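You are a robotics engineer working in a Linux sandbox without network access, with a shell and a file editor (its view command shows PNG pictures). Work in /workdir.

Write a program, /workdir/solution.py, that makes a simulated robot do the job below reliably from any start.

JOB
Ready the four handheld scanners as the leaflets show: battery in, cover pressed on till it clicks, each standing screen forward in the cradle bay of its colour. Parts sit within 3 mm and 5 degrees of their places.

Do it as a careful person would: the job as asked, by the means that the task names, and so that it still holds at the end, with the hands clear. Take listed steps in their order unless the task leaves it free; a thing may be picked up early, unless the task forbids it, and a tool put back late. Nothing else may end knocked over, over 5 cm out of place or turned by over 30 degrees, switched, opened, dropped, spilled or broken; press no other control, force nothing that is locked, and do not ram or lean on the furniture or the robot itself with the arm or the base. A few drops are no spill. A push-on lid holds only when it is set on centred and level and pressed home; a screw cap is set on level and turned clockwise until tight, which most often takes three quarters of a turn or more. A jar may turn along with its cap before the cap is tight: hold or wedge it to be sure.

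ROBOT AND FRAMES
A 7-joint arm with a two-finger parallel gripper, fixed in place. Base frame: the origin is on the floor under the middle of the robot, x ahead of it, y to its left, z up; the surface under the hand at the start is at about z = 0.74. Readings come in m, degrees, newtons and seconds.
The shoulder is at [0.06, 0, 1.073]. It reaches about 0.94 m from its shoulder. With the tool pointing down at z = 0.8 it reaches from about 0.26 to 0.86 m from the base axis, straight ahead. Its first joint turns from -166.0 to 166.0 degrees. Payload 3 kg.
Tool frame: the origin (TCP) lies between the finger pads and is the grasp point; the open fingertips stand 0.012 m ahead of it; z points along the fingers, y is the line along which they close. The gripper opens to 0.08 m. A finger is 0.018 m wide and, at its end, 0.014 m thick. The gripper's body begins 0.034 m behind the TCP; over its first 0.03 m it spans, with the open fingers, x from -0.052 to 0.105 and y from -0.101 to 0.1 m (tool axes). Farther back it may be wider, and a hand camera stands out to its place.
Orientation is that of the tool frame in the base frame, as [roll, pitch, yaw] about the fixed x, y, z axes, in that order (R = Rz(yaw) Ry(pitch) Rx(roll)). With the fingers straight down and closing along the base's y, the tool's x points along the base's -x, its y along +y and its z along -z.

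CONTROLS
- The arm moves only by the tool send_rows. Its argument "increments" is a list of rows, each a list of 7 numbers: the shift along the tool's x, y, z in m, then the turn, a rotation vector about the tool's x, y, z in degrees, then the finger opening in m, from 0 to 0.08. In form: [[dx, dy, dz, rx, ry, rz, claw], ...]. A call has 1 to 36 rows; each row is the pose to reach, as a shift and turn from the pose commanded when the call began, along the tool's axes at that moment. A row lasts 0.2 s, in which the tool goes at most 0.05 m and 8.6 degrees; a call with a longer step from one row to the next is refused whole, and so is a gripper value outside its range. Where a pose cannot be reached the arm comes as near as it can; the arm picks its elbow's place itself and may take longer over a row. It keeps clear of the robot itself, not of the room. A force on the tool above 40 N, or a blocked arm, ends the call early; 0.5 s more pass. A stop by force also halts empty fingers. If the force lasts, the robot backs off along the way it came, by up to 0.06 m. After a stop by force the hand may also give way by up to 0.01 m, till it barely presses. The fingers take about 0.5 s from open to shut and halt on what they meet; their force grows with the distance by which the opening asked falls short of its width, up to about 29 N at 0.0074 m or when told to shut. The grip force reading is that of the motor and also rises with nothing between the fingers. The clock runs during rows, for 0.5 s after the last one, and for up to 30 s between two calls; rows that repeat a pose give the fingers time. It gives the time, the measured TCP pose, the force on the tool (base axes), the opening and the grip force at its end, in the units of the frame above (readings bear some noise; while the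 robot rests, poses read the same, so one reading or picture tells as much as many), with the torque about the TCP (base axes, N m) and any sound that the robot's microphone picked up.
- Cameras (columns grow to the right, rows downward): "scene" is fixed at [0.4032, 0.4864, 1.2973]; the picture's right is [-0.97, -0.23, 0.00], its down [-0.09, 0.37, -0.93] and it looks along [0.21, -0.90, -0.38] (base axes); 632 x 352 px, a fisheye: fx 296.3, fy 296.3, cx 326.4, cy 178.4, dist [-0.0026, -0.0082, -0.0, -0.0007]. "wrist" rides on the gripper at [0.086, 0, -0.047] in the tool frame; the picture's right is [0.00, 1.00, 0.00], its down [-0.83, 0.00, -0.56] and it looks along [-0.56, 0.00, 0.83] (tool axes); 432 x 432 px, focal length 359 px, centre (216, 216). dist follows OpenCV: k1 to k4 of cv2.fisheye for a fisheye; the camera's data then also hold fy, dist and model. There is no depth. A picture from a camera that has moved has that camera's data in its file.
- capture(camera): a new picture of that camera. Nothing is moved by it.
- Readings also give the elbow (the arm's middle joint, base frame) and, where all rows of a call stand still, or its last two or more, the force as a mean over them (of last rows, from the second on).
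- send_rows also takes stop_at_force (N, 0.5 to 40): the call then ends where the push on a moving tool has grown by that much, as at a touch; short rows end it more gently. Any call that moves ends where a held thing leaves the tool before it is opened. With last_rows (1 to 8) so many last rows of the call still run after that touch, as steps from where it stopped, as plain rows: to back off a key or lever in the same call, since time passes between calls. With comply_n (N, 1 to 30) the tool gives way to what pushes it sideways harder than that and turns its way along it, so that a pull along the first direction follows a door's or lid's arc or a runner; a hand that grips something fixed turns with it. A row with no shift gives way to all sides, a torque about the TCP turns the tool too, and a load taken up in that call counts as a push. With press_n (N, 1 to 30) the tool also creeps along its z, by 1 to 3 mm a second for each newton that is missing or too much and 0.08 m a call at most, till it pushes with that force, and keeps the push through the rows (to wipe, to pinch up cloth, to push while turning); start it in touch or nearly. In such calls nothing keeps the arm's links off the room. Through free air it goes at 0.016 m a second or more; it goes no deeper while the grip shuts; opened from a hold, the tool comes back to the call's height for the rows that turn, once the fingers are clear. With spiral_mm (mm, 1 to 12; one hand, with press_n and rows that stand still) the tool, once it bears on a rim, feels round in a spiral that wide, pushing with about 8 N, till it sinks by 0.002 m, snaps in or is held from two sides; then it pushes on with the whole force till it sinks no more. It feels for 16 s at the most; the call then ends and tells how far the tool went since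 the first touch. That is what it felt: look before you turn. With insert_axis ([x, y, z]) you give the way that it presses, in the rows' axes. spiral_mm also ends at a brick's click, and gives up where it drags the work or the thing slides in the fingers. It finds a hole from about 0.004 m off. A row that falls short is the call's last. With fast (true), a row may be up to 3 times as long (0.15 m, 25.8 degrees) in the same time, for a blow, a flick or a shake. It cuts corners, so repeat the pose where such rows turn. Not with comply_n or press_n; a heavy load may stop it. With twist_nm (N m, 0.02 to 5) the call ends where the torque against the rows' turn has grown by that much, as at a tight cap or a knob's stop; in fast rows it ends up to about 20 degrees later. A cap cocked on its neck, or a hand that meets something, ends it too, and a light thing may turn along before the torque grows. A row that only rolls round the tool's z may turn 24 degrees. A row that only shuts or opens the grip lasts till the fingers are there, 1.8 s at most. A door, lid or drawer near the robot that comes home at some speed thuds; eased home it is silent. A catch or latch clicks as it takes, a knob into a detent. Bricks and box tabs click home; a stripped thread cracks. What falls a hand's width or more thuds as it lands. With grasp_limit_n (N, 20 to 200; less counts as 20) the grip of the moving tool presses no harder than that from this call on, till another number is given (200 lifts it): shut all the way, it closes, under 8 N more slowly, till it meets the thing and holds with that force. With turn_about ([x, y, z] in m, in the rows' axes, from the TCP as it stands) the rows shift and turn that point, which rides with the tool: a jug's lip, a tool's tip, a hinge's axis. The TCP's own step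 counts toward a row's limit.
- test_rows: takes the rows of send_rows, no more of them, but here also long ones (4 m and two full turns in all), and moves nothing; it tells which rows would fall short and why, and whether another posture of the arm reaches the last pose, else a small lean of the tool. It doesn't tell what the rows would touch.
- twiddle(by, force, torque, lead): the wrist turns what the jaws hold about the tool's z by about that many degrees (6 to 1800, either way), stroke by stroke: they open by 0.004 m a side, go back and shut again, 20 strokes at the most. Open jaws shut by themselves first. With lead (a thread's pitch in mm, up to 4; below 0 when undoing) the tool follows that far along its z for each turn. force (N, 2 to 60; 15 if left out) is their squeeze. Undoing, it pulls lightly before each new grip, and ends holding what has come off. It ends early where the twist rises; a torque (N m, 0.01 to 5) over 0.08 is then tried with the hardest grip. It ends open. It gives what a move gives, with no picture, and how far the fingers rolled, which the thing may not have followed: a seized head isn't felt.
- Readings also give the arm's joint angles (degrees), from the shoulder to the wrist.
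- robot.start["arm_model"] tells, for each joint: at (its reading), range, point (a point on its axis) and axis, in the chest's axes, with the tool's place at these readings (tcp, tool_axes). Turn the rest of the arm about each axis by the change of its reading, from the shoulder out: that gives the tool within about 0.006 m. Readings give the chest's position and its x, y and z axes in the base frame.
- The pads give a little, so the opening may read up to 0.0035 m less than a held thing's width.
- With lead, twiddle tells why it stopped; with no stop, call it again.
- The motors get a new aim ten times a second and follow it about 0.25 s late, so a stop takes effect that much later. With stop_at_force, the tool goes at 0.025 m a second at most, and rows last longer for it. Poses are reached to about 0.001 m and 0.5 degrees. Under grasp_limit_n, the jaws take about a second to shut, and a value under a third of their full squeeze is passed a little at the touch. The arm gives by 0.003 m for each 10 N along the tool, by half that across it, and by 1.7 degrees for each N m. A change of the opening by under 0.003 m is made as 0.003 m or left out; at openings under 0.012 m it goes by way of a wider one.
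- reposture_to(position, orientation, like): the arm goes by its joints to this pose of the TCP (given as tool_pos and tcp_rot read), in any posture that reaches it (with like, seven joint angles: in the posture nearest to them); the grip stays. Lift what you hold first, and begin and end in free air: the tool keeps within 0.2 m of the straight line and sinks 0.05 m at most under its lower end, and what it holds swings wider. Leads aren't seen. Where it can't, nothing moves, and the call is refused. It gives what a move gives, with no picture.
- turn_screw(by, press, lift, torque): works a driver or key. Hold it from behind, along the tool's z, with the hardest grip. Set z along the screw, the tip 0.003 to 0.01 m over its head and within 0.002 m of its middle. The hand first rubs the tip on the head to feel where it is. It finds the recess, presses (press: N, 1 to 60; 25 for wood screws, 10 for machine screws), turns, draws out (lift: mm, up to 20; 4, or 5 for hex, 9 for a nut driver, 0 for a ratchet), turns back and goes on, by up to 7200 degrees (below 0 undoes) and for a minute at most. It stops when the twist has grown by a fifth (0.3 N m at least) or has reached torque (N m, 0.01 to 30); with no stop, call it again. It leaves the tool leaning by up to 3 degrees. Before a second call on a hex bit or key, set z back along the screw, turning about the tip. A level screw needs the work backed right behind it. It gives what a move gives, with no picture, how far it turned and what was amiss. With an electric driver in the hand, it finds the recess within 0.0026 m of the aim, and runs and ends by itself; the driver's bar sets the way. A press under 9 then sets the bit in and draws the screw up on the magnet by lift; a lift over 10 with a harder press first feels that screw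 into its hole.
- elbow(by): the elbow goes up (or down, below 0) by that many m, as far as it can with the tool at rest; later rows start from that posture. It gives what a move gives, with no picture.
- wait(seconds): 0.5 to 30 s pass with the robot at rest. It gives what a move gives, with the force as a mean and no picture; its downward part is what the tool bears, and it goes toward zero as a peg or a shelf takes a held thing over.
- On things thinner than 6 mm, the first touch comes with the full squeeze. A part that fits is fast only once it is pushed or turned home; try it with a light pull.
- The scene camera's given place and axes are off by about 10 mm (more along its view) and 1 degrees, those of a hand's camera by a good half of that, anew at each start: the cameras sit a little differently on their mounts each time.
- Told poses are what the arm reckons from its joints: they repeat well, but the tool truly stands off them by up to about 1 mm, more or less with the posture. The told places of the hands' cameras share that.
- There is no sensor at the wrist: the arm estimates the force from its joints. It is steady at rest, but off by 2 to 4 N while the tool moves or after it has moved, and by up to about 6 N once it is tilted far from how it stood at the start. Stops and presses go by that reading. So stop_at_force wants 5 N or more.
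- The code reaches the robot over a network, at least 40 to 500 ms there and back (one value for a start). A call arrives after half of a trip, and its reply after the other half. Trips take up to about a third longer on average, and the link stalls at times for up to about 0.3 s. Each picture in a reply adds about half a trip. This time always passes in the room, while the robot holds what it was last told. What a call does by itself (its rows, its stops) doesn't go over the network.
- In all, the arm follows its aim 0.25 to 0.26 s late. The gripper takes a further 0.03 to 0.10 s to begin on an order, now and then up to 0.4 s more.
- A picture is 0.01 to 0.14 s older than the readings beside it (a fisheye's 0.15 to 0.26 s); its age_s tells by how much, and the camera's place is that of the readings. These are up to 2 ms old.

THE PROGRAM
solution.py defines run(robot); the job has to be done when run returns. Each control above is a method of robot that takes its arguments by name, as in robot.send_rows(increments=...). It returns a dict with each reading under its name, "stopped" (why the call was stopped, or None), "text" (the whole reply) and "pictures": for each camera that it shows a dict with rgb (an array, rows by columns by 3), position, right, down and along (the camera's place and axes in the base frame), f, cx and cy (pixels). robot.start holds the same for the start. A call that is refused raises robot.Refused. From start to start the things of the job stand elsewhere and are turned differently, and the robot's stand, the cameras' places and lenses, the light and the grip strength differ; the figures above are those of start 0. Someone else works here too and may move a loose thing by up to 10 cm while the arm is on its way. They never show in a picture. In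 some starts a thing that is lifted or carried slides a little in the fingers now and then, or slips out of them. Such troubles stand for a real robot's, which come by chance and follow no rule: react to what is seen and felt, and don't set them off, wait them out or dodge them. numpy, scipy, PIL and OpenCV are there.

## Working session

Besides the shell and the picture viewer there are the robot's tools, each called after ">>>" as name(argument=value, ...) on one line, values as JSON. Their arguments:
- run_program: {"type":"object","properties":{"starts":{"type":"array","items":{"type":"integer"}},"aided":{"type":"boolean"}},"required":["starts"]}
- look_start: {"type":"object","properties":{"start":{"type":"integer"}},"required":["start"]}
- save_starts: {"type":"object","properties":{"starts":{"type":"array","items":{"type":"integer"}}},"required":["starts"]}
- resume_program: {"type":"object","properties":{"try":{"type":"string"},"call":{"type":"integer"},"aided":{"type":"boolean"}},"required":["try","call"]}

Start 0 reads:
time: 0.0
tool_pos: [0.4411, 0.0168, 1.035]
tcp_rot: [-180.0, 0.0, 180.0]
wrist_force: [0.0, 0.0, 0.0]
moment: [0.0, 0.0, 0.0]
opening: 0.0801
finger_force: 0.1
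joint angles: [2.5, -26.9, 0.0, 151.5, 0.0, 55.4, 2.6]
elbow: [-0.01, -0.0031, 1.3921]
chest position: [-0.0, 0.0002, 1.0728]
chest axes: [[1.0, -0.0004, 0.0], [0.0004, 1.0, 0.0], [0.0, 0.0, 1.0]]
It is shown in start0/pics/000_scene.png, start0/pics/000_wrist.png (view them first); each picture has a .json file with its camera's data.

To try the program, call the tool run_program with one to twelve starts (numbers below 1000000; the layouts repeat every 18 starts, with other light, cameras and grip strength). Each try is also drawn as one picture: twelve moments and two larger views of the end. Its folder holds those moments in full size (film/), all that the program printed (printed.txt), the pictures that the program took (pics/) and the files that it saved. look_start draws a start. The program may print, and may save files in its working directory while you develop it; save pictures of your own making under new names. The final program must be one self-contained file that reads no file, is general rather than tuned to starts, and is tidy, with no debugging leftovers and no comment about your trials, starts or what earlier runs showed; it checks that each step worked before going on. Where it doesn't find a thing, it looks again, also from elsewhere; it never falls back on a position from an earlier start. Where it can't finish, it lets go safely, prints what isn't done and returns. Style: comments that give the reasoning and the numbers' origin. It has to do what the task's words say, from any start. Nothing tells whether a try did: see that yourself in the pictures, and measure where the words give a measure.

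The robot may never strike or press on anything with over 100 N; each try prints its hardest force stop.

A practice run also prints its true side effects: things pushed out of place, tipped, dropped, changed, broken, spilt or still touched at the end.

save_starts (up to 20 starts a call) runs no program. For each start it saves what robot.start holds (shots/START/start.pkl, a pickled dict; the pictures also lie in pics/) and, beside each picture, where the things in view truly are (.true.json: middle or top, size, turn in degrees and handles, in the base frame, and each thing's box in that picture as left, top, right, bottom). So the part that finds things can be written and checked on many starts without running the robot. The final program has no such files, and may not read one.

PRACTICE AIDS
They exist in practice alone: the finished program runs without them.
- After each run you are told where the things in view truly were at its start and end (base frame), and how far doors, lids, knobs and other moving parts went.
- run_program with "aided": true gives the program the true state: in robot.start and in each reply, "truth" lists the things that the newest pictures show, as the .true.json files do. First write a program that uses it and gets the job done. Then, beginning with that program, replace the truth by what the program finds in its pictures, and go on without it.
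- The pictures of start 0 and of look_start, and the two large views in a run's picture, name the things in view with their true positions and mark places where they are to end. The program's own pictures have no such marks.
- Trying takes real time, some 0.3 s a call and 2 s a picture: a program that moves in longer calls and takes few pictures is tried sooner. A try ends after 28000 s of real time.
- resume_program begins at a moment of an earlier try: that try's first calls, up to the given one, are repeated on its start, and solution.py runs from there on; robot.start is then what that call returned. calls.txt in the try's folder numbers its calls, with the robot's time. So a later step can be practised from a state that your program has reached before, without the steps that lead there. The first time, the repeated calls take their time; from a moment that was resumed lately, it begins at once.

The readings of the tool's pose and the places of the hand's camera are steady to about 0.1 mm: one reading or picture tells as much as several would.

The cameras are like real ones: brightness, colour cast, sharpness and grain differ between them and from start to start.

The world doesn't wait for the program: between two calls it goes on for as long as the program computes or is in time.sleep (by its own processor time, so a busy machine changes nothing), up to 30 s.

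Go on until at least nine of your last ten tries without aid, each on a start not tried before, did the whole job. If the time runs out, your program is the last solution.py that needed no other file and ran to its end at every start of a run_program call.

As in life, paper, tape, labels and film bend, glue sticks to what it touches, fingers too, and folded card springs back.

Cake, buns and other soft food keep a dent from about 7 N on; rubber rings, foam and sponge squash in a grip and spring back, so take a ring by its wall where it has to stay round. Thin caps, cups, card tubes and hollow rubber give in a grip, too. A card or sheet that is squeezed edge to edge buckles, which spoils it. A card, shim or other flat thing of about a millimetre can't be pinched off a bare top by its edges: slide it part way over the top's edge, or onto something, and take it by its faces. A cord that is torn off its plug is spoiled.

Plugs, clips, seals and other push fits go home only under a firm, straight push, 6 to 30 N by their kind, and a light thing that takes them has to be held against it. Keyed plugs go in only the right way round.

```bash
cd /workdir; ls -laR . | head -50; cat start0/pics/*.json; nproc; free -g; python3 -V; pip list 2>/dev/null
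```

```text
.:
total 16
drwxr-xr-x  4 agent agent 4096 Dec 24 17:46 .
drwxr-xr-x 22 root  root  4096 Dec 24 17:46 ..
drwxr-xr-x  2 agent agent 4096 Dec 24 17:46 pics
drwxr-xr-x  3 agent agent 4096 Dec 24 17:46 start0

./pics:
total 8
drwxr-xr-x 2 agent agent 4096 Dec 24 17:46 .
drwxr-xr-x 4 agent agent 4096 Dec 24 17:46 ..

./start0:
total 12
drwxr-xr-x 3 agent agent 4096 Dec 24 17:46 .
drwxr-xr-x 4 agent agent 4096 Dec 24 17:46 ..
drwxr-xr-x 2 agent agent 4096 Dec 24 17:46 pics

./start0/pics:
total 576
drwxr-xr-x 2 agent agent   4096 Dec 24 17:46 .
drwxr-xr-x 3 agent agent   4096 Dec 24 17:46 ..
-rw-r--r-- 1 agent agent    273 Jan  1  1970 000_scene.json
-rw-r--r-- 1 agent agent 319910 Jan  1  1970 000_scene.png
-rw-r--r-- 1 agent agent    197 Jan  1  1970 000_wrist.json
-rw-r--r-- 1 agent agent 246838 Jan  1  1970 000_wrist.png
{"position": [0.4032, 0.4864, 1.2973], "right": [-0.9727, -0.2322, 0.0], "down": [-0.0876, 0.367, -0.9261], "along": [0.215, -0.9008, -0.3774], "f": 296.3, "cx": 326.4, "cy": 178.4, "fy": 296.3, "dist": [-0.0026, -0.0082, -0.0, -0.0007], "model": "fisheye", "age_s": 0.241}{"position": [0.3559, 0.0173, 1.0836], "right": [0.0015, 1.0, -0.0006], "down": [0.8264, -0.0009, 0.5631], "along": [0.5631, -0.0013, -0.8264], "f": 359.3, "cx": 216.0, "cy": 216.0, "age_s": 0.018}2
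               total        used        free      shared  buff/cache   available
Mem:               3           0           3           0           0           3
Swap:              0           0           0
Python 3.13.15
```

View /workdir/start0/pics/000_scene.png

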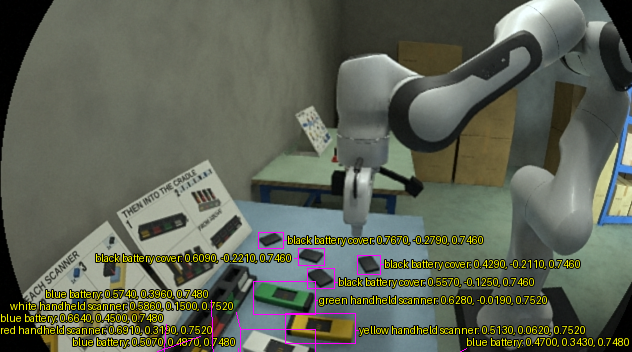

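View /workdir/start0/pics/000_wrist.png

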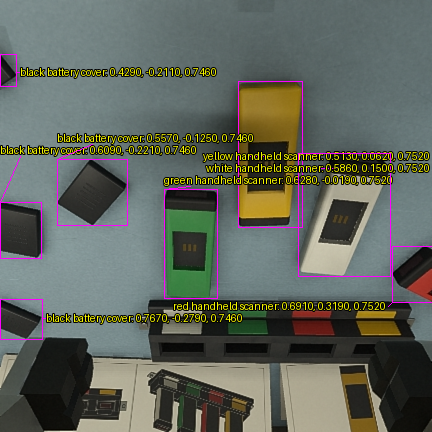

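>>> save_starts(starts=[0,1,2,3,4,5,6,7,8,9,10,11,12,13,14,15,16,17])

```text
shots/0: start.pkl, pics/000_scene.true.json, pics/000_wrist.true.json
shots/1: start.pkl, pics/000_scene.true.json, pics/000_wrist.true.json
shots/2: start.pkl, pics/000_scene.true.json, pics/000_wrist.true.json
shots/3: start.pkl, pics/000_scene.true.json, pics/000_wrist.true.json
shots/4: start.pkl, pics/000_scene.true.json, pics/000_wrist.true.json
shots/5: start.pkl, pics/000_scene.true.json, pics/000_wrist.true.json
shots/6: start.pkl, pics/000_scene.true.json, pics/000_wrist.true.json
shots/7: start.pkl, pics/000_scene.true.json, pics/000_wrist.true.json
shots/8: start.pkl, pics/000_scene.true.json, pics/000_wrist.true.json
shots/9: start.pkl, pics/000_scene.true.json, pics/000_wrist.true.json
shots/10: start.pkl, pics/000_scene.true.json, pics/000_wrist.true.json
shots/11: start.pkl, pics/000_scene.true.json, pics/000_wrist.true.json
shots/12: start.pkl, pics/000_scene.true.json, pics/000_wrist.true.json
shots/13: start.pkl, pics/000_scene.true.json, pics/000_wrist.true.json
shots/14: start.pkl, pics/000_scene.true.json, pics/000_wrist.true.json
shots/15: start.pkl, pics/000_scene.true.json, pics/000_wrist.true.json
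shots/16: start.pkl, pics/000_scene.true.json, pics/000_wrist.true.json
shots/17: start.pkl, pics/000_scene.true.json, pics/000_wrist.true.json
```

>>> look_start(start=1)

```text
time: 0.0
tool_pos: [0.4252, 0.2336, 1.0922]
tcp_rot: [-180.0, 0.0, 180.0]
wrist_force: [0.0, 0.0, 0.0]
moment: [0.0, 0.0, 0.0]
opening: 0.0801
finger_force: 0.0
joint angles: [31.8, -20.7, 0.7, 137.4, 0.3, 63.3, 32.4]
elbow: [0.0299, -0.017, 1.3981]
chest position: [-0.0002, -0.0, 1.073]
chest axes: [[1.0, 0.0, 0.0], [0.0, 1.0, 0.0], [0.0, 0.0, 1.0]]
pictures: runs/002_start1/pics/000_scene.png, runs/002_start1/pics/000_wrist.png
```

```bash
cd /workdir; ls -R shots/0 runs; cat shots/0/pics/000_wrist.true.json; echo; cat shots/0/pics/000_scene.true.json; python3 -c "
import pickle
d=pickle.load(open('shots/0/start.pkl','rb'))
for k,v in d.items():
    if k!='pictures': print(k,v)
    else:
        for c,p in v.items(): print(c,{a:(b if a!='rgb' else b.shape) for a,b in p.items()})
import cv2,scipy,numpy;print(cv2.__version__,scipy.__version__,numpy.__version__)
"
```

```text
runs:
002_start1

runs/002_start1:
pics

runs/002_start1/pics:
000_scene.json
000_scene.png
000_wrist.json
000_wrist.png

shots/0:
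pics
start.pkl

shots/0/pics:
000_scene.json
000_scene.png
000_scene.true.json
000_wrist.json
000_wrist.png
000_wrist.true.json
{"time_s": 0.0, "things": [{"name": "yellow handheld scanner", "centre": [0.513, 0.062, 0.752], "size": [0.056, 0.15, 0.024], "yaw": -88.0, "tilt": 0, "foot_top_z": [0.74, 0.764], "box": [238, 81, 302, 227]}, {"name": "blue battery", "centre": [0.507, 0.487, 0.748], "size": [0.038, 0.058, 0.017], "yaw": -6.0, "tilt": 0, "foot_top_z": [0.74, 0.757]}, {"name": "red handheld scanner", "centre": [0.691, 0.319, 0.752], "size": [0.056, 0.15, 0.024], "yaw": 150.0, "tilt": 0, "foot_top_z": [0.74, 0.764], "box": [392, 246, 432, 302]}, {"name": "blue battery", "centre": [0.664, 0.45, 0.748], "size": [0.038, 0.058, 0.017], "yaw": 92.0, "tilt": 0, "foot_top_z": [0.74, 0.757]}, {"name": "green handheld scanner", "centre": [0.628, -0.019, 0.752], "size": [0.056, 0.15, 0.024], "yaw": 87.0, "tilt": 0, "foot_top_z": [0.74, 0.764], "box": [164, 189, 217, 298]}, {"name": "blue battery", "centre": [0.47, 0.343, 0.748], "size": [0.038, 0.058, 0.017], "yaw": 150.0, "tilt": 0, "foot_top_z": [0.74, 0.757]}, {"name": "white handheld scanner", "centre": [0.586, 0.15, 0.752], "size": [0.056, 0.15, 0.024], "yaw": 84.0, "tilt": 0, "foot_top_z": [0.74, 0.764], "box": [298, 153, 390, 276]}, {"name": "blue battery", "centre": [0.574, 0.396, 0.748], "size": [0.038, 0.058, 0.017], "yaw": 175.0, "tilt": 0, "foot_top_z": [0.74, 0.757]}, {"name": "black battery cover", "centre": [0.429, -0.211, 0.746], "size": [0.046, 0.066, 0.013], "yaw": 28.0, "tilt": 0, "foot_top_z": [0.74, 0.753], "box": [0, 54, 16, 86]}, {"name": "black battery cover", "centre": [0.609, -0.221, 0.746], "size": [0.046, 0.066, 0.013], "yaw": -104.0, "tilt": 0, "foot_top_z": [0.74, 0.753], "box": [0, 202, 41, 258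]}, {"name": "black battery cover", "centre": [0.557, -0.125, 0.746], "size": [0.046, 0.066, 0.013], "yaw": -132.0, "tilt": 0, "foot_top_z": [0.74, 0.753], "box": [57, 159, 127, 225]}, {"name": "black battery cover", "centre": [0.767, -0.279, 0.746], "size": [0.046, 0.066, 0.013], "yaw": -38.0, "tilt": 0, "foot_top_z": [0.74, 0.753], "box": [0, 299, 42, 339]}]}
{"time_s": 0.0, "things": [{"name": "yellow handheld scanner", "centre": [0.513, 0.062, 0.752], "size": [0.056, 0.15, 0.024], "yaw": -88.0, "tilt": 0, "foot_top_z": [0.74, 0.764], "box": [285, 313, 355, 343]}, {"name": "blue battery", "centre": [0.507, 0.487, 0.748], "size": [0.038, 0.058, 0.017], "yaw": -6.0, "tilt": 0, "foot_top_z": [0.74, 0.757], "box": [242, 484, 285, 506]}, {"name": "red handheld scanner", "centre": [0.691, 0.319, 0.752], "size": [0.056, 0.15, 0.024], "yaw": 150.0, "tilt": 0, "foot_top_z": [0.74, 0.764], "box": [149, 354, 251, 441]}, {"name": "blue battery", "centre": [0.664, 0.45, 0.748], "size": [0.038, 0.058, 0.017], "yaw": 92.0, "tilt": 0, "foot_top_z": [0.74, 0.757], "box": [157, 434, 214, 473]}, {"name": "green handheld scanner", "centre": [0.628, -0.019, 0.752], "size": [0.056, 0.15, 0.024], "yaw": 87.0, "tilt": 0, "foot_top_z": [0.74, 0.764], "box": [253, 281, 315, 314]}, {"name": "blue battery", "centre": [0.47, 0.343, 0.748], "size": [0.038, 0.058, 0.017], "yaw": 150.0, "tilt": 0, "foot_top_z": [0.74, 0.757], "box": [286, 425, 327, 460]}, {"name": "white handheld scanner", "centre": [0.586, 0.15, 0.752], "size": [0.056, 0.15, 0.024], "yaw": 84.0, "tilt": 0, "foot_top_z": [0.74, 0.764], "box": [240, 329, 315, 374]}, {"name": "blue battery", "centre": [0.574, 0.396, 0.748], "size": [0.038, 0.058, 0.017], "yaw": 175.0, "tilt": 0, "foot_top_z": [0.74, 0.757], "box": [215, 430, 266, 470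]}, {"name": "black battery cover", "centre": [0.429, -0.211, 0.746], "size": [0.046, 0.066, 0.013], "yaw": 28.0, "tilt": 0, "foot_top_z": [0.74, 0.753], "box": [357, 255, 380, 274]}, {"name": "black battery cover", "centre": [0.609, -0.221, 0.746], "size": [0.046, 0.066, 0.013], "yaw": -104.0, "tilt": 0, "foot_top_z": [0.74, 0.753], "box": [298, 248, 324, 265]}, {"name": "black battery cover", "centre": [0.557, -0.125, 0.746], "size": [0.046, 0.066, 0.013], "yaw": -132.0, "tilt": 0, "foot_top_z": [0.74, 0.753], "box": [307, 268, 334, 288]}, {"name": "black battery cover", "centre": [0.767, -0.279, 0.746], "size": [0.046, 0.066, 0.013], "yaw": -38.0, "tilt": 0, "foot_top_z": [0.74, 0.753], "box": [258, 232, 283, 248]}]}stopped None
text time: 0.0
tool_pos: [0.4411, 0.0168, 1.035]
tcp_rot: [-180.0, 0.0, 180.0]
wrist_force: [0.0, 0.0, 0.0]
moment: [0.0, 0.0, 0.0]
opening: 0.0801
finger_force: 0.1
joint angles: [2.5, -26.9, 0.0, 151.5, 0.0, 55.4, 2.6]
elbow: [-0.01, -0.0031, 1.3921]
chest position: [-0.0, 0.0002, 1.0728]
chest axes: [[1.0, -0.0004, 0.0], [0.0004, 1.0, 0.0], [0.0, 0.0, 1.0]]
time 0.0
tool_pos [0.4411, 0.0168, 1.035]
tcp_rot [-180.0, 0.0, 180.0]
wrist_force [0.0, 0.0, 0.0]
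moment [0.0, 0.0, 0.0]
opening 0.0801
finger_force 0.1
joint angles [2.5, -26.9, 0.0, 151.5, 0.0, 55.4, 2.6]
elbow [-0.01, -0.0031, 1.3921]
chest position [-0.0, 0.0002, 1.0728]
chest axes [[1.0, -0.0004, 0.0], [0.0004, 1.0, 0.0], [0.0, 0.0, 1.0]]
scene {'position': array([0.4032, 0.4864, 1.2973]), 'right': array([-0.9727, -0.2322,  0.    ]), 'down': array([-0.0876,  0.367 , -0.9261]), 'along': array([ 0.215 , -0.9008, -0.3774]), 'f': 296.3, 'cx': 326.4, 'cy': 178.4, 'fy': 296.3, 'dist': array([-0.0026, -0.0082, -0.    , -0.0007]), 'model': 'fisheye', 'age_s': 0.241, 'rgb': (352, 632, 3)}
wrist {'position': array([0.3559, 0.0173, 1.0836]), 'right': array([ 1.5e-03,  1.0e+00, -6.0e-04]), 'down': array([ 0.8264, -0.0009,  0.5631]), 'along': array([ 0.5631, -0.0013, -0.8264]), 'f': 359.3, 'cx': 216.0, 'cy': 216.0, 'age_s': 0.018, 'rgb': (432, 432, 3)}
arm_model {'at': [2.52, -26.94, 0.03, 151.52, 0.0, 55.41, 2.57], 'range': [[-164.0, 164.0], [-99.0, 99.0], [-164.0, 164.0], [6.0, 174.0], [-164.0, 164.0], [-33.0, 179.0], [-209.0, 119.0]], 'point': [[0.06, 0.0, 0.0], [0.06, 0.0, 0.0], [-0.083, -0.0063, 0.2817], [-0.0095, -0.003, 0.3191], [0.3531, 0.013, 0.1691], [0.3531, 0.013, 0.1691], [0.441, 0.0169, 0.0621]], 'axis': [[0.0, 0.0, 1.0], [-0.0439, 0.999, 0.0], [-0.4526, -0.0199, 0.8915], [-0.0443, 0.999, -0.0002], [0.8226, 0.0363, -0.5675], [-0.0443, 0.999, -0.0003], [0.0002, -0.0003, -1.0]], 'slides': [False, False, False, False, False, False, False], 'tcp': [0.441, 0.0169, -0.0379], 'tool_axes': [[-1.0, 0.0005, -0.0002], [0.0005, 1.0, -0.0003], [0.0002, -0.0003, -1.0]]}
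4.12.0 1.16.1 2.3.5
```

View /workdir/runs/002_start1/pics/000_scene.png

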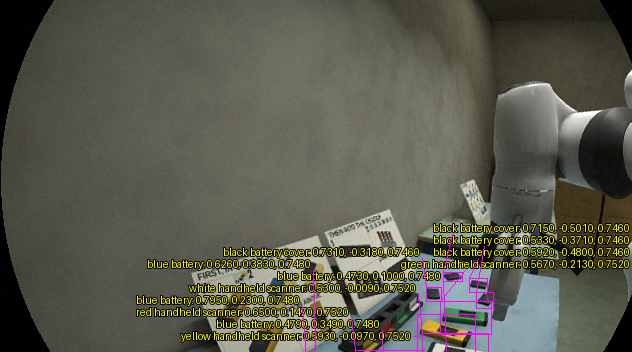

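View /workdir/runs/002_start1/pics/000_wrist.png

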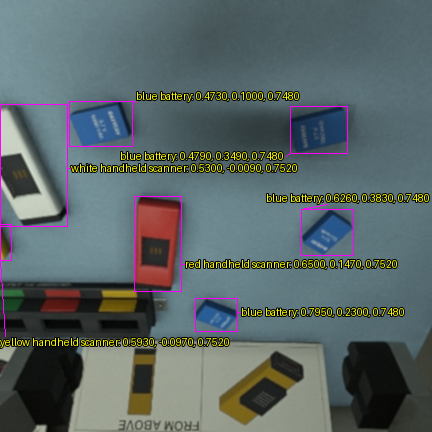

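```bash
cd /workdir; mkdir -p tmp; cat > sheet.py <<'E'
import pickle,cv2,numpy as np,json
W=[];S=[]
for s in range(18):
    d=pickle.load(open(f'shots/{s}/start.pkl','rb'))
    w=d['pictures']['wrist'];c=d['pictures']['scene']
    print(s,d['tool_pos'],d['tcp_rot'],w['rgb'].shape,w['f'],w['cx'],w['cy'],w.get('dist'),c['rgb'].shape,c['position'],c['along'],c.get('model'), d['chest position'])
    a=cv2.resize(w['rgb'][:,:,::-1],(432,432)).copy();cv2.putText(a,str(s),(5,25),0,1,(0,255,255),2);W.append(a)
    a=cv2.resize(c['rgb'][:,:,::-1],(632,352)).copy();cv2.putText(a,str(s),(5,25),0,1,(0,255,255),2);S.append(a)
for k in range(2):
    cv2.imwrite(f'tmp/w{k}.png',np.vstack([np.hstack(W[k*9+i*3:k*9+i*3+3]) for i in range(3)]))
    cv2.imwrite(f'tmp/s{k}.png',np.vstack([np.hstack(S[k*9+i*3:k*9+i*3+3]) for i in range(3)]))
for s in range(18):
    T={}
    for c in ('wrist','scene'):
        for t in json.load(open(f'shots/{s}/pics/000_{c}.true.json'))['things']:
            T[(t['name'],tuple(t['centre']))]=t
    print(s)
    for k in sorted(T): t=T[k];print('   ',t['name'],t['centre'],t['size'],t['yaw'],t['tilt'],round(np.hypot(*t['centre'][:2]),3))
E
python3 sheet.py
```

```text
0 [0.4411, 0.0168, 1.035] [-180.0, 0.0, 180.0] (432, 432, 3) 359.3 216.0 216.0 None (352, 632, 3) [0.4032 0.4864 1.2973] [ 0.215  -0.9008 -0.3774] fisheye [-0.0, 0.0002, 1.0728]
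1 [0.4252, 0.2336, 1.0922] [-180.0, 0.0, 180.0] (432, 432, 3) 359.3 216.0 216.0 None (352, 632, 3) [0.4099 0.6388 1.3009] [ 0.6569 -0.7405 -0.1417] fisheye [-0.0002, -0.0, 1.073]
2 [-0.0267, 0.4798, 1.0788] [-180.0, -0.1, 180.0] (432, 432, 3) 359.3 216.0 216.0 None (352, 632, 3) [ 0.4092 -0.6406  1.4514] [ 0.6104  0.623  -0.4892] fisheye [0.0001, -0.0001, 1.073]
3 [0.4156, -0.0948, 1.0275] [-180.0, 0.0, 180.0] (432, 432, 3) 359.3 216.0 216.0 None (352, 632, 3) [0.2267 0.6515 1.4454] [ 0.4416  0.1011 -0.8915] fisheye [0.0002, -0.0001, 1.0731]
4 [0.3837, 0.2905, 1.0786] [180.0, 0.0, -180.0] (432, 432, 3) 359.3 216.0 216.0 None (352, 632, 3) [ 0.4066 -0.493   1.4573] [ 0.4345  0.4576 -0.7758] fisheye [0.0002, 0.0001, 1.0729]
5 [0.0017, 0.4251, 1.0168] [179.9, 0.0, -180.0] (432, 432, 3) 359.3 216.0 216.0 None (352, 632, 3) [ 0.4089 -0.4925  1.4534] [ 0.5905  0.4919 -0.6399] fisheye [0.0001, -0.0, 1.073]
6 [0.4043, -0.2676, 1.0321] [180.0, 0.0, 179.9] (432, 432, 3) 359.3 216.0 216.0 None (352, 632, 3) [0.2319 0.4996 1.4597] [ 0.7864 -0.0233 -0.6173] fisheye [-0.0, -0.0001, 1.0731]
7 [0.372, 0.3117, 1.0325] [-180.0, 0.0, -179.9] (432, 432, 3) 359.3 216.0 216.0 None (352, 632, 3) [ 0.2266 -0.6436  1.4468] [ 0.437   0.4213 -0.7947] fisheye [-0.0001, -0.0, 1.0729]
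8 [0.401, 0.0117, 1.0166] [-180.0, 0.0, 179.9] (432, 432, 3) 359.3 216.0 216.0 None (352, 632, 3) [ 0.2309 -0.6409  1.2937] [ 0.7188  0.6066 -0.3396] fisheye [-0.0001, 0.0, 1.0729]
9 [0.4065, 0.2419, 1.0742] [-180.0, 0.0, 179.9] (432, 432, 3) 359.3 216.0 216.0 None (352, 632, 3) [ 0.2278 -0.4969  1.4504] [ 0.518   0.2013 -0.8314] fisheye [-0.0, -0.0001, 1.0729]
10 [0.3719, 0.4184, 1.0129] [180.0, 0.0, 180.0] (432, 432, 3) 359.3 216.0 216.0 None (352, 632, 3) [0.4118 0.6475 1.454 ] [ 0.783  -0.1682 -0.5989] fisheye [0.0001, 0.0001, 1.0728]
11 [0.3611, 0.1523, 1.0955] [179.8, 0.0, -179.9] (432, 432, 3) 359.3 216.0 216.0 None (352, 632, 3) [ 0.4091 -0.6381  1.3011] [ 0.6031  0.7874 -0.1274] fisheye [0.0001, 0.0001, 1.0731]
12 [0.426, 0.2317, 1.0237] [180.0, 0.0, -180.0] (432, 432, 3) 359.3 216.0 216.0 None (352, 632, 3) [ 0.0628 -0.6481  1.4551] [ 0.8443  0.1244 -0.5213] fisheye [-0.0001, -0.0, 1.0732]
13 [0.396, 0.2805, 1.0052] [180.0, 0.0, -180.0] (432, 432, 3) 359.3 216.0 216.0 None (352, 632, 3) [ 0.0595 -0.4976  1.2915] [ 0.6284  0.1573 -0.7618] fisheye [-0.0, -0.0001, 1.0732]
14 [0.4201, -0.0276, 1.0242] [180.0, 0.0, 179.9] (432, 432, 3) 359.3 216.0 216.0 None (352, 632, 3) [0.4108 0.6398 1.3004] [ 0.7127 -0.6793 -0.175 ] fisheye [0.0001, 0.0, 1.073]
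15 [0.3672, 0.3169, 1.0566] [180.0, 0.0, -179.9] (432, 432, 3) 359.3 216.0 216.0 None (352, 632, 3) [ 0.0538 -0.4994  1.2884] [ 0.2488  0.0363 -0.9679] fisheye [-0.0001, 0.0002, 1.073]
16 [0.0383, 0.3751, 1.0448] [179.9, 0.0, -180.0] (432, 432, 3) 359.3 216.0 216.0 None (352, 632, 3) [ 0.2276 -0.6429  1.4521] [ 0.5014  0.4708 -0.7259] fisheye [-0.0001, 0.0, 1.0729]
17 [0.346, 0.3027, 1.0934] [179.9, 0.0, 179.9] (432, 432, 3) 359.3 216.0 216.0 None (352, 632, 3) [ 0.3966 -0.636   1.4645] [-0.2281  0.928  -0.2947] fisheye [-0.0, 0.0002, 1.0729]
0
    black battery cover [0.429, -0.211, 0.746] [0.046, 0.066, 0.013] 28.0 0 0.478
    black battery cover [0.557, -0.125, 0.746] [0.046, 0.066, 0.013] -132.0 0 0.571
    black battery cover [0.609, -0.221, 0.746] [0.046, 0.066, 0.013] -104.0 0 0.648
    black battery cover [0.767, -0.279, 0.746] [0.046, 0.066, 0.013] -38.0 0 0.816
    blue battery [0.47, 0.343, 0.748] [0.038, 0.058, 0.017] 150.0 0 0.582
    blue battery [0.507, 0.487, 0.748] [0.038, 0.058, 0.017] -6.0 0 0.703
    blue battery [0.574, 0.396, 0.748] [0.038, 0.058, 0.017] 175.0 0 0.697
    blue battery [0.664, 0.45, 0.748] [0.038, 0.058, 0.017] 92.0 0 0.802
    green handheld scanner [0.628, -0.019, 0.752] [0.056, 0.15, 0.024] 87.0 0 0.628
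    red handheld scanner [0.691, 0.319, 0.752] [0.056, 0.15, 0.024] 150.0 0 0.761
    white handheld scanner [0.586, 0.15, 0.752] [0.056, 0.15, 0.024] 84.0 0 0.605
    yellow handheld scanner [0.513, 0.062, 0.752] [0.056, 0.15, 0.024] -88.0 0 0.517
1
    black battery cover [0.533, -0.371, 0.746] [0.046, 0.066, 0.013] -6.0 0 0.649
    black battery cover [0.592, -0.48, 0.746] [0.046, 0.066, 0.013] 96.0 0 0.762
    black battery cover [0.715, -0.501, 0.746] [0.046, 0.066, 0.013] -47.0 0 0.873
    black battery cover [0.731, -0.318, 0.746] [0.046, 0.066, 0.013] -152.0 0 0.797
    blue battery [0.473, 0.1, 0.748] [0.038, 0.058, 0.017] 12.0 0 0.483
    blue battery [0.479, 0.349, 0.748] [0.038, 0.058, 0.017] -165.0 0 0.593
    blue battery [0.626, 0.383, 0.748] [0.038, 0.058, 0.017] -124.0 0 0.734
    blue battery [0.795, 0.23, 0.748] [0.038, 0.058, 0.017] -29.0 0 0.828
    green handheld scanner [0.567, -0.213, 0.752] [0.056, 0.15, 0.024] 103.0 0 0.606
    red handheld scanner [0.65, 0.147, 0.752] [0.056, 0.15, 0.024] -98.0 0 0.666
    white handheld scanner [0.53, -0.009, 0.752] [0.056, 0.15, 0.024] -81.0 0 0.53
    yellow handheld scanner [0.593, -0.097, 0.752] [0.056, 0.15, 0.024] 91.0 0 0.601
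2
    black battery cover [0.567, 0.471, 0.746] [0.046, 0.066, 0.013] 26.0 0 0.737
    black battery cover [0.657, 0.374, 0.746] [0.046, 0.066, 0.013] 133.0 0 0.756
    black battery cover [0.732, 0.33, 0.746] [0.046, 0.066, 0.013] 74.0 0 0.803
    black battery cover [0.745, 0.207, 0.746] [0.046, 0.066, 0.013] 129.0 0 0.773
    blue battery [0.059, 0.701, 0.748] [0.038, 0.058, 0.017] -145.0 0 0.703
    blue battery [0.126, 0.795, 0.748] [0.038, 0.058, 0.017] 146.0 0 0.805
    blue battery [0.193, 0.686, 0.748] [0.038, 0.058, 0.017] -146.0 0 0.713
    blue battery [0.214, 0.765, 0.748] [0.038, 0.058, 0.017] 69.0 0 0.794
    green handheld scanner [0.455, 0.229, 0.752] [0.056, 0.15, 0.024] 93.0 0 0.509
    red handheld scanner [0.237, 0.565, 0.752] [0.056, 0.15, 0.024] 146.0 0 0.613
    white handheld scanner [0.36, 0.658, 0.752] [0.056, 0.15, 0.024] 54.0 0 0.75
    yellow handheld scanner [0.327, 0.386, 0.752] [0.056, 0.15, 0.024] -168.0 0 0.506
3
    black battery cover [0.503, 0.046, 0.746] [0.046, 0.066, 0.013] 136.0 0 0.505
    black battery cover [0.679, -0.091, 0.746] [0.046, 0.066, 0.013] 153.0 0 0.685
    black battery cover [0.686, -0.288, 0.746] [0.046, 0.066, 0.013] 13.0 0 0.744
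    black battery cover [0.775, -0.167, 0.746] [0.046, 0.066, 0.013] -91.0 0 0.793
    blue battery [0.513, 0.521, 0.748] [0.038, 0.058, 0.017] 179.0 0 0.731
    blue battery [0.566, 0.336, 0.748] [0.038, 0.058, 0.017] 1.0 0 0.658
    blue battery [0.715, 0.524, 0.748] [0.038, 0.058, 0.017] 150.0 0 0.886
    blue battery [0.728, 0.393, 0.748] [0.038, 0.058, 0.017] -173.0 0 0.827
    green handheld scanner [0.636, 0.008, 0.752] [0.056, 0.15, 0.024] 90.0 0 0.636
    red handheld scanner [0.449, 0.383, 0.752] [0.056, 0.15, 0.024] 112.0 0 0.59
    white handheld scanner [0.608, 0.127, 0.752] [0.056, 0.15, 0.024] -2.0 0 0.621
    yellow handheld scanner [0.468, -0.126, 0.752] [0.056, 0.15, 0.024] -167.0 0 0.485
4
    black battery cover [0.372, 0.326, 0.746] [0.046, 0.066, 0.013] 45.0 0 0.495
    black battery cover [0.421, 0.234, 0.746] [0.046, 0.066, 0.013] 88.0 0 0.482
    black battery cover [0.646, 0.21, 0.746] [0.046, 0.066, 0.013] 45.0 0 0.679
    black battery cover [0.816, 0.16, 0.746] [0.046, 0.066, 0.013] 56.0 0 0.832
    blue battery [0.167, 0.725, 0.748] [0.038, 0.058, 0.017] 19.0 0 0.744
    blue battery [0.252, 0.654, 0.748] [0.038, 0.058, 0.017] 156.0 0 0.701
    blue battery [0.288, 0.424, 0.748] [0.038, 0.058, 0.017] 160.0 0 0.513
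    blue battery [0.346, 0.575, 0.748] [0.038, 0.058, 0.017] -80.0 0 0.671
    green handheld scanner [0.713, 0.323, 0.752] [0.056, 0.15, 0.024] 124.0 0 0.783
    red handheld scanner [0.38, 0.738, 0.752] [0.056, 0.15, 0.024] -25.0 0 0.83
    white handheld scanner [0.433, 0.524, 0.752] [0.056, 0.15, 0.024] 151.0 0 0.68
    yellow handheld scanner [0.543, 0.414, 0.752] [0.056, 0.15, 0.024] 112.0 0 0.683
5
    black battery cover [0.618, 0.129, 0.746] [0.046, 0.066, 0.013] -15.0 0 0.631
    black battery cover [0.713, 0.319, 0.746] [0.046, 0.066, 0.013] 54.0 0 0.781
    black battery cover [0.799, 0.245, 0.746] [0.046, 0.066, 0.013] 133.0 0 0.836
    black battery cover [0.805, 0.395, 0.746] [0.046, 0.066, 0.013] -130.0 0 0.897
    blue battery [0.088, 0.685, 0.748] [0.038, 0.058, 0.017] -177.0 0 0.691
    blue battery [0.216, 0.818, 0.748] [0.038, 0.058, 0.017] 85.0 0 0.846
    blue battery [0.251, 0.611, 0.748] [0.038, 0.058, 0.017] 151.0 0 0.661
    blue battery [0.311, 0.706, 0.748] [0.038, 0.058, 0.017] -34.0 0 0.771
    green handheld scanner [0.62, 0.398, 0.752] [0.056, 0.15, 0.024] -64.0 0 0.737
    red handheld scanner [0.332, 0.577, 0.752] [0.056, 0.15, 0.024] -52.0 0 0.666
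    white handheld scanner [0.407, 0.54, 0.752] [0.056, 0.15, 0.024] 135.0 0 0.676
    yellow handheld scanner [0.416, 0.431, 0.752] [0.056, 0.15, 0.024] 143.0 0 0.599
6
    black battery cover [0.512, -0.188, 0.746] [0.046, 0.066, 0.013] -56.0 0 0.545
    black battery cover [0.606, -0.15, 0.746] [0.046, 0.066, 0.013] 3.0 0 0.624
    black battery cover [0.693, -0.349, 0.746] [0.046, 0.066, 0.013] 166.0 0 0.776
    black battery cover [0.693, -0.153, 0.746] [0.046, 0.066, 0.013] 155.0 0 0.71
    blue battery [0.475, 0.199, 0.748] [0.038, 0.058, 0.017] 71.0 0 0.515
    blue battery [0.498, 0.069, 0.748] [0.038, 0.058, 0.017] 159.0 0 0.503
    blue battery [0.532, 0.473, 0.748] [0.038, 0.058, 0.017] -174.0 0 0.712
    blue battery [0.572, 0.376, 0.748] [0.038, 0.058, 0.017] -42.0 0 0.685
    green handheld scanner [0.611, -0.026, 0.752] [0.056, 0.15, 0.024] 76.0 0 0.612
    red handheld scanner [0.464, 0.287, 0.752] [0.056, 0.15, 0.024] 95.0 0 0.546
    white handheld scanner [0.633, 0.167, 0.752] [0.056, 0.15, 0.024] 91.0 0 0.655
    yellow handheld scanner [0.624, 0.066, 0.752] [0.056, 0.15, 0.024] 91.0 0 0.627
7
    black battery cover [0.495, 0.16, 0.746] [0.046, 0.066, 0.013] 133.0 0 0.52
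    black battery cover [0.574, 0.251, 0.746] [0.046, 0.066, 0.013] -14.0 0 0.626
    black battery cover [0.747, 0.381, 0.746] [0.046, 0.066, 0.013] -14.0 0 0.839
    black battery cover [0.834, 0.289, 0.746] [0.046, 0.066, 0.013] 59.0 0 0.883
    blue battery [0.164, 0.683, 0.748] [0.038, 0.058, 0.017] -150.0 0 0.702
    blue battery [0.24, 0.815, 0.748] [0.038, 0.058, 0.017] 62.0 0 0.85
    blue battery [0.269, 0.739, 0.748] [0.038, 0.058, 0.017] -52.0 0 0.786
    blue battery [0.271, 0.501, 0.748] [0.038, 0.058, 0.017] 39.0 0 0.57
    green handheld scanner [0.567, 0.38, 0.752] [0.056, 0.15, 0.024] 135.0 0 0.683
    red handheld scanner [0.321, 0.598, 0.752] [0.056, 0.15, 0.024] -155.0 0 0.679
    white handheld scanner [0.386, 0.435, 0.752] [0.056, 0.15, 0.024] 141.0 0 0.582
    yellow handheld scanner [0.441, 0.359, 0.752] [0.056, 0.15, 0.024] -44.0 0 0.569
8
    black battery cover [0.518, -0.142, 0.746] [0.046, 0.066, 0.013] 11.0 0 0.537
    black battery cover [0.528, -0.238, 0.746] [0.046, 0.066, 0.013] -18.0 0 0.579
    black battery cover [0.639, -0.114, 0.746] [0.046, 0.066, 0.013] -81.0 0 0.649
    black battery cover [0.696, -0.215, 0.746] [0.046, 0.066, 0.013] 9.0 0 0.728
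    blue battery [0.43, 0.246, 0.748] [0.038, 0.058, 0.017] -127.0 0 0.495
    blue battery [0.504, 0.476, 0.748] [0.038, 0.058, 0.017] -88.0 0 0.693
    blue battery [0.572, 0.323, 0.748] [0.038, 0.058, 0.017] 152.0 0 0.657
    blue battery [0.598, 0.419, 0.748] [0.038, 0.058, 0.017] -161.0 0 0.73
    green handheld scanner [0.626, -0.023, 0.752] [0.056, 0.15, 0.024] 82.0 0 0.626
    red handheld scanner [0.62, 0.232, 0.752] [0.056, 0.15, 0.024] 90.0 0 0.662
    white handheld scanner [0.707, 0.327, 0.752] [0.056, 0.15, 0.024] 98.0 0 0.779
    yellow handheld scanner [0.534, 0.12, 0.752] [0.056, 0.15, 0.024] 121.0 0 0.547
9
    black battery cover [0.511, -0.332, 0.746] [0.046, 0.066, 0.013] -171.0 0 0.609
    black battery cover [0.615, -0.331, 0.746] [0.046, 0.066, 0.013] 160.0 0 0.698
    black battery cover [0.704, -0.213, 0.746] [0.046, 0.066, 0.013] -36.0 0 0.736
    black battery cover [0.721, -0.378, 0.746] [0.046, 0.066, 0.013] -143.0 0 0.814
    blue battery [0.41, 0.346, 0.748] [0.038, 0.058, 0.017] 27.0 0 0.536
    blue battery [0.689, 0.192, 0.748] [0.038, 0.058, 0.017] -147.0 0 0.715
    blue battery [0.743, 0.522, 0.748] [0.038, 0.058, 0.017] 7.0 0 0.908
    blue battery [0.772, 0.311, 0.748] [0.038, 0.058, 0.017] 143.0 0 0.832
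    green handheld scanner [0.499, -0.084, 0.752] [0.056, 0.15, 0.024] -152.0 0 0.506
    red handheld scanner [0.535, 0.206, 0.752] [0.056, 0.15, 0.024] -85.0 0 0.573
    white handheld scanner [0.634, 0.047, 0.752] [0.056, 0.15, 0.024] 95.0 0 0.636
    yellow handheld scanner [0.616, 0.34, 0.752] [0.056, 0.15, 0.024] 151.0 0 0.704
10
    black battery cover [0.479, -0.024, 0.746] [0.046, 0.066, 0.013] -79.0 0 0.48
    black battery cover [0.482, -0.11, 0.746] [0.046, 0.066, 0.013] -11.0 0 0.494
    black battery cover [0.6, -0.344, 0.746] [0.046, 0.066, 0.013] 145.0 0 0.692
    black battery cover [0.788, -0.252, 0.746] [0.046, 0.066, 0.013] -137.0 0 0.827
    blue battery [0.448, 0.329, 0.748] [0.038, 0.058, 0.017] -119.0 0 0.556
    blue battery [0.644, 0.486, 0.748] [0.038, 0.058, 0.017] 85.0 0 0.807
    blue battery [0.681, 0.33, 0.748] [0.038, 0.058, 0.017] 87.0 0 0.757
    blue battery [0.786, 0.394, 0.748] [0.038, 0.058, 0.017] -33.0 0 0.879
    green handheld scanner [0.685, -0.295, 0.752] [0.056, 0.15, 0.024] 0.0 0 0.746
    red handheld scanner [0.566, 0.238, 0.752] [0.056, 0.15, 0.024] -24.0 0 0.614
    white handheld scanner [0.551, 0.106, 0.752] [0.056, 0.15, 0.024] -88.0 0 0.561
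    yellow handheld scanner [0.633, 0.006, 0.752] [0.056, 0.15, 0.024] 79.0 0 0.633
11
    black battery cover [0.48, -0.341, 0.746] [0.046, 0.066, 0.013] -155.0 0 0.589
    black battery cover [0.615, -0.209, 0.746] [0.046, 0.066, 0.013] 109.0 0 0.65
    black battery cover [0.708, -0.4, 0.746] [0.046, 0.066, 0.013] 16.0 0 0.813
    black battery cover [0.754, -0.284, 0.746] [0.046, 0.066, 0.013] 67.0 0 0.806
    blue battery [0.443, 0.336, 0.748] [0.038, 0.058, 0.017] 99.0 0 0.556
    blue battery [0.447, 0.206, 0.748] [0.038, 0.058, 0.017] -175.0 0 0.492
    blue battery [0.688, 0.353, 0.748] [0.038, 0.058, 0.017] 113.0 0 0.773
    blue battery [0.762, 0.326, 0.748] [0.038, 0.058, 0.017] 179.0 0 0.829
    green handheld scanner [0.624, -0.128, 0.752] [0.056, 0.15, 0.024] 89.0 0 0.637
    red handheld scanner [0.593, 0.164, 0.752] [0.056, 0.15, 0.024] 56.0 0 0.615
    white handheld scanner [0.512, 0.055, 0.752] [0.056, 0.15, 0.024] 89.0 0 0.515
    yellow handheld scanner [0.627, -0.052, 0.752] [0.056, 0.15, 0.024] 93.0 0 0.629
12
    black battery cover [0.399, -0.028, 0.746] [0.046, 0.066, 0.013] 69.0 0 0.4
    black battery cover [0.534, -0.343, 0.746] [0.046, 0.066, 0.013] -25.0 0 0.635
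    black battery cover [0.574, -0.236, 0.746] [0.046, 0.066, 0.013] -36.0 0 0.621
    black battery cover [0.676, -0.335, 0.746] [0.046, 0.066, 0.013] -21.0 0 0.754
    blue battery [0.562, 0.351, 0.748] [0.038, 0.058, 0.017] 7.0 0 0.663
    blue battery [0.64, 0.44, 0.748] [0.038, 0.058, 0.017] -160.0 0 0.777
    blue battery [0.677, 0.298, 0.748] [0.038, 0.058, 0.017] -150.0 0 0.74
    blue battery [0.79, 0.343, 0.748] [0.038, 0.058, 0.017] 51.0 0 0.861
    green handheld scanner [0.743, -0.188, 0.752] [0.056, 0.15, 0.024] 72.0 0 0.766
    red handheld scanner [0.625, 0.179, 0.752] [0.056, 0.15, 0.024] 89.0 0 0.65
    white handheld scanner [0.616, 0.098, 0.752] [0.056, 0.15, 0.024] 91.0 0 0.624
    yellow handheld scanner [0.534, 0.012, 0.752] [0.056, 0.15, 0.024] -97.0 0 0.534
13
    black battery cover [0.478, -0.287, 0.746] [0.046, 0.066, 0.013] 22.0 0 0.558
    black battery cover [0.628, -0.313, 0.746] [0.046, 0.066, 0.013] -102.0 0 0.702
    black battery cover [0.759, -0.264, 0.746] [0.046, 0.066, 0.013] 106.0 0 0.804
    black battery cover [0.785, -0.379, 0.746] [0.046, 0.066, 0.013] -18.0 0 0.872
    blue battery [0.581, 0.391, 0.748] [0.038, 0.058, 0.017] 62.0 0 0.7
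    blue battery [0.631, 0.214, 0.748] [0.038, 0.058, 0.017] 86.0 0 0.666
    blue battery [0.771, 0.242, 0.748] [0.038, 0.058, 0.017] -34.0 0 0.808
    blue battery [0.777, 0.336, 0.748] [0.038, 0.058, 0.017] -85.0 0 0.847
    green handheld scanner [0.614, -0.157, 0.752] [0.056, 0.15, 0.024] 105.0 0 0.634
    red handheld scanner [0.604, 0.061, 0.752] [0.056, 0.15, 0.024] 78.0 0 0.607
    white handheld scanner [0.42, 0.177, 0.752] [0.056, 0.15, 0.024] -42.0 0 0.456
    yellow handheld scanner [0.607, -0.044, 0.752] [0.056, 0.15, 0.024] 101.0 0 0.609
14
    black battery cover [0.445, -0.202, 0.746] [0.046, 0.066, 0.013] 107.0 0 0.489
    black battery cover [0.533, -0.215, 0.746] [0.046, 0.066, 0.013] 11.0 0 0.575
    black battery cover [0.639, -0.106, 0.746] [0.046, 0.066, 0.013] 91.0 0 0.648
    black battery cover [0.67, -0.198, 0.746] [0.046, 0.066, 0.013] 135.0 0 0.699
    blue battery [0.515, 0.52, 0.748] [0.038, 0.058, 0.017] 106.0 0 0.732
    blue battery [0.645, 0.401, 0.748] [0.038, 0.058, 0.017] 179.0 0 0.759
    blue battery [0.742, 0.474, 0.748] [0.038, 0.058, 0.017] 20.0 0 0.88
    blue battery [0.744, 0.352, 0.748] [0.038, 0.058, 0.017] -104.0 0 0.823
    green handheld scanner [0.423, -0.005, 0.752] [0.056, 0.15, 0.024] 73.0 0 0.423
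    red handheld scanner [0.442, 0.282, 0.752] [0.056, 0.15, 0.024] 51.0 0 0.524
    white handheld scanner [0.617, 0.257, 0.752] [0.056, 0.15, 0.024] 150.0 0 0.668
    yellow handheld scanner [0.599, 0.031, 0.752] [0.056, 0.15, 0.024] 105.0 0 0.6
15
    black battery cover [0.382, -0.159, 0.746] [0.046, 0.066, 0.013] 178.0 0 0.414
    black battery cover [0.46, -0.043, 0.746] [0.046, 0.066, 0.013] 173.0 0 0.462
    black battery cover [0.668, -0.311, 0.746] [0.046, 0.066, 0.013] -99.0 0 0.737
    black battery cover [0.725, -0.216, 0.746] [0.046, 0.066, 0.013] -111.0 0 0.756
    blue battery [0.407, 0.328, 0.748] [0.038, 0.058, 0.017] -112.0 0 0.523
    blue battery [0.517, 0.53, 0.748] [0.038, 0.058, 0.017] 19.0 0 0.74
    blue battery [0.65, 0.417, 0.748] [0.038, 0.058, 0.017] -157.0 0 0.772
    blue battery [0.679, 0.201, 0.748] [0.038, 0.058, 0.017] 180.0 0 0.708
    green handheld scanner [0.597, -0.039, 0.752] [0.056, 0.15, 0.024] 91.0 0 0.598
    red handheld scanner [0.549, 0.277, 0.752] [0.056, 0.15, 0.024] -126.0 0 0.615
    white handheld scanner [0.558, 0.122, 0.752] [0.056, 0.15, 0.024] -87.0 0 0.571
    yellow handheld scanner [0.602, 0.045, 0.752] [0.056, 0.15, 0.024] 90.0 0 0.604
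16
    black battery cover [0.685, 0.262, 0.746] [0.046, 0.066, 0.013] -51.0 0 0.733
    black battery cover [0.728, 0.327, 0.746] [0.046, 0.066, 0.013] 41.0 0 0.798
    black battery cover [0.768, 0.133, 0.746] [0.046, 0.066, 0.013] -143.0 0 0.779
    black battery cover [0.79, 0.24, 0.746] [0.046, 0.066, 0.013] -89.0 0 0.826
    blue battery [0.233, 0.622, 0.748] [0.038, 0.058, 0.017] -7.0 0 0.664
    blue battery [0.276, 0.803, 0.748] [0.038, 0.058, 0.017] 9.0 0 0.849
    blue battery [0.305, 0.466, 0.748] [0.038, 0.058, 0.017] 166.0 0 0.557
    blue battery [0.353, 0.728, 0.748] [0.038, 0.058, 0.017] -103.0 0 0.809
    green handheld scanner [0.544, 0.222, 0.752] [0.056, 0.15, 0.024] -48.0 0 0.588
    red handheld scanner [0.38, 0.605, 0.752] [0.056, 0.15, 0.024] 111.0 0 0.714
    white handheld scanner [0.436, 0.473, 0.752] [0.056, 0.15, 0.024] 133.0 0 0.643
    yellow handheld scanner [0.521, 0.365, 0.752] [0.056, 0.15, 0.024] -51.0 0 0.636
17
    black battery cover [0.451, -0.169, 0.746] [0.046, 0.066, 0.013] -80.0 0 0.482
    black battery cover [0.474, -0.394, 0.746] [0.046, 0.066, 0.013] -13.0 0 0.616
    black battery cover [0.609, -0.358, 0.746] [0.046, 0.066, 0.013] 68.0 0 0.706
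    blue battery [0.403, 0.186, 0.748] [0.038, 0.058, 0.017] 178.0 0 0.444
    blue battery [0.47, -0.019, 0.748] [0.038, 0.058, 0.017] 44.0 0 0.47
    blue battery [0.612, 0.35, 0.748] [0.038, 0.058, 0.017] 101.0 0 0.705
    blue battery [0.65, 0.141, 0.748] [0.038, 0.058, 0.017] -173.0 0 0.665
    green handheld scanner [0.628, -0.23, 0.752] [0.056, 0.15, 0.024] 44.0 0 0.669
    red handheld scanner [0.5, 0.166, 0.752] [0.056, 0.15, 0.024] -11.0 0 0.527
    white handheld scanner [0.625, 0.008, 0.752] [0.056, 0.15, 0.024] 85.0 0 0.625
    yellow handheld scanner [0.628, -0.091, 0.752] [0.056, 0.15, 0.024] 94.0 0 0.635
```

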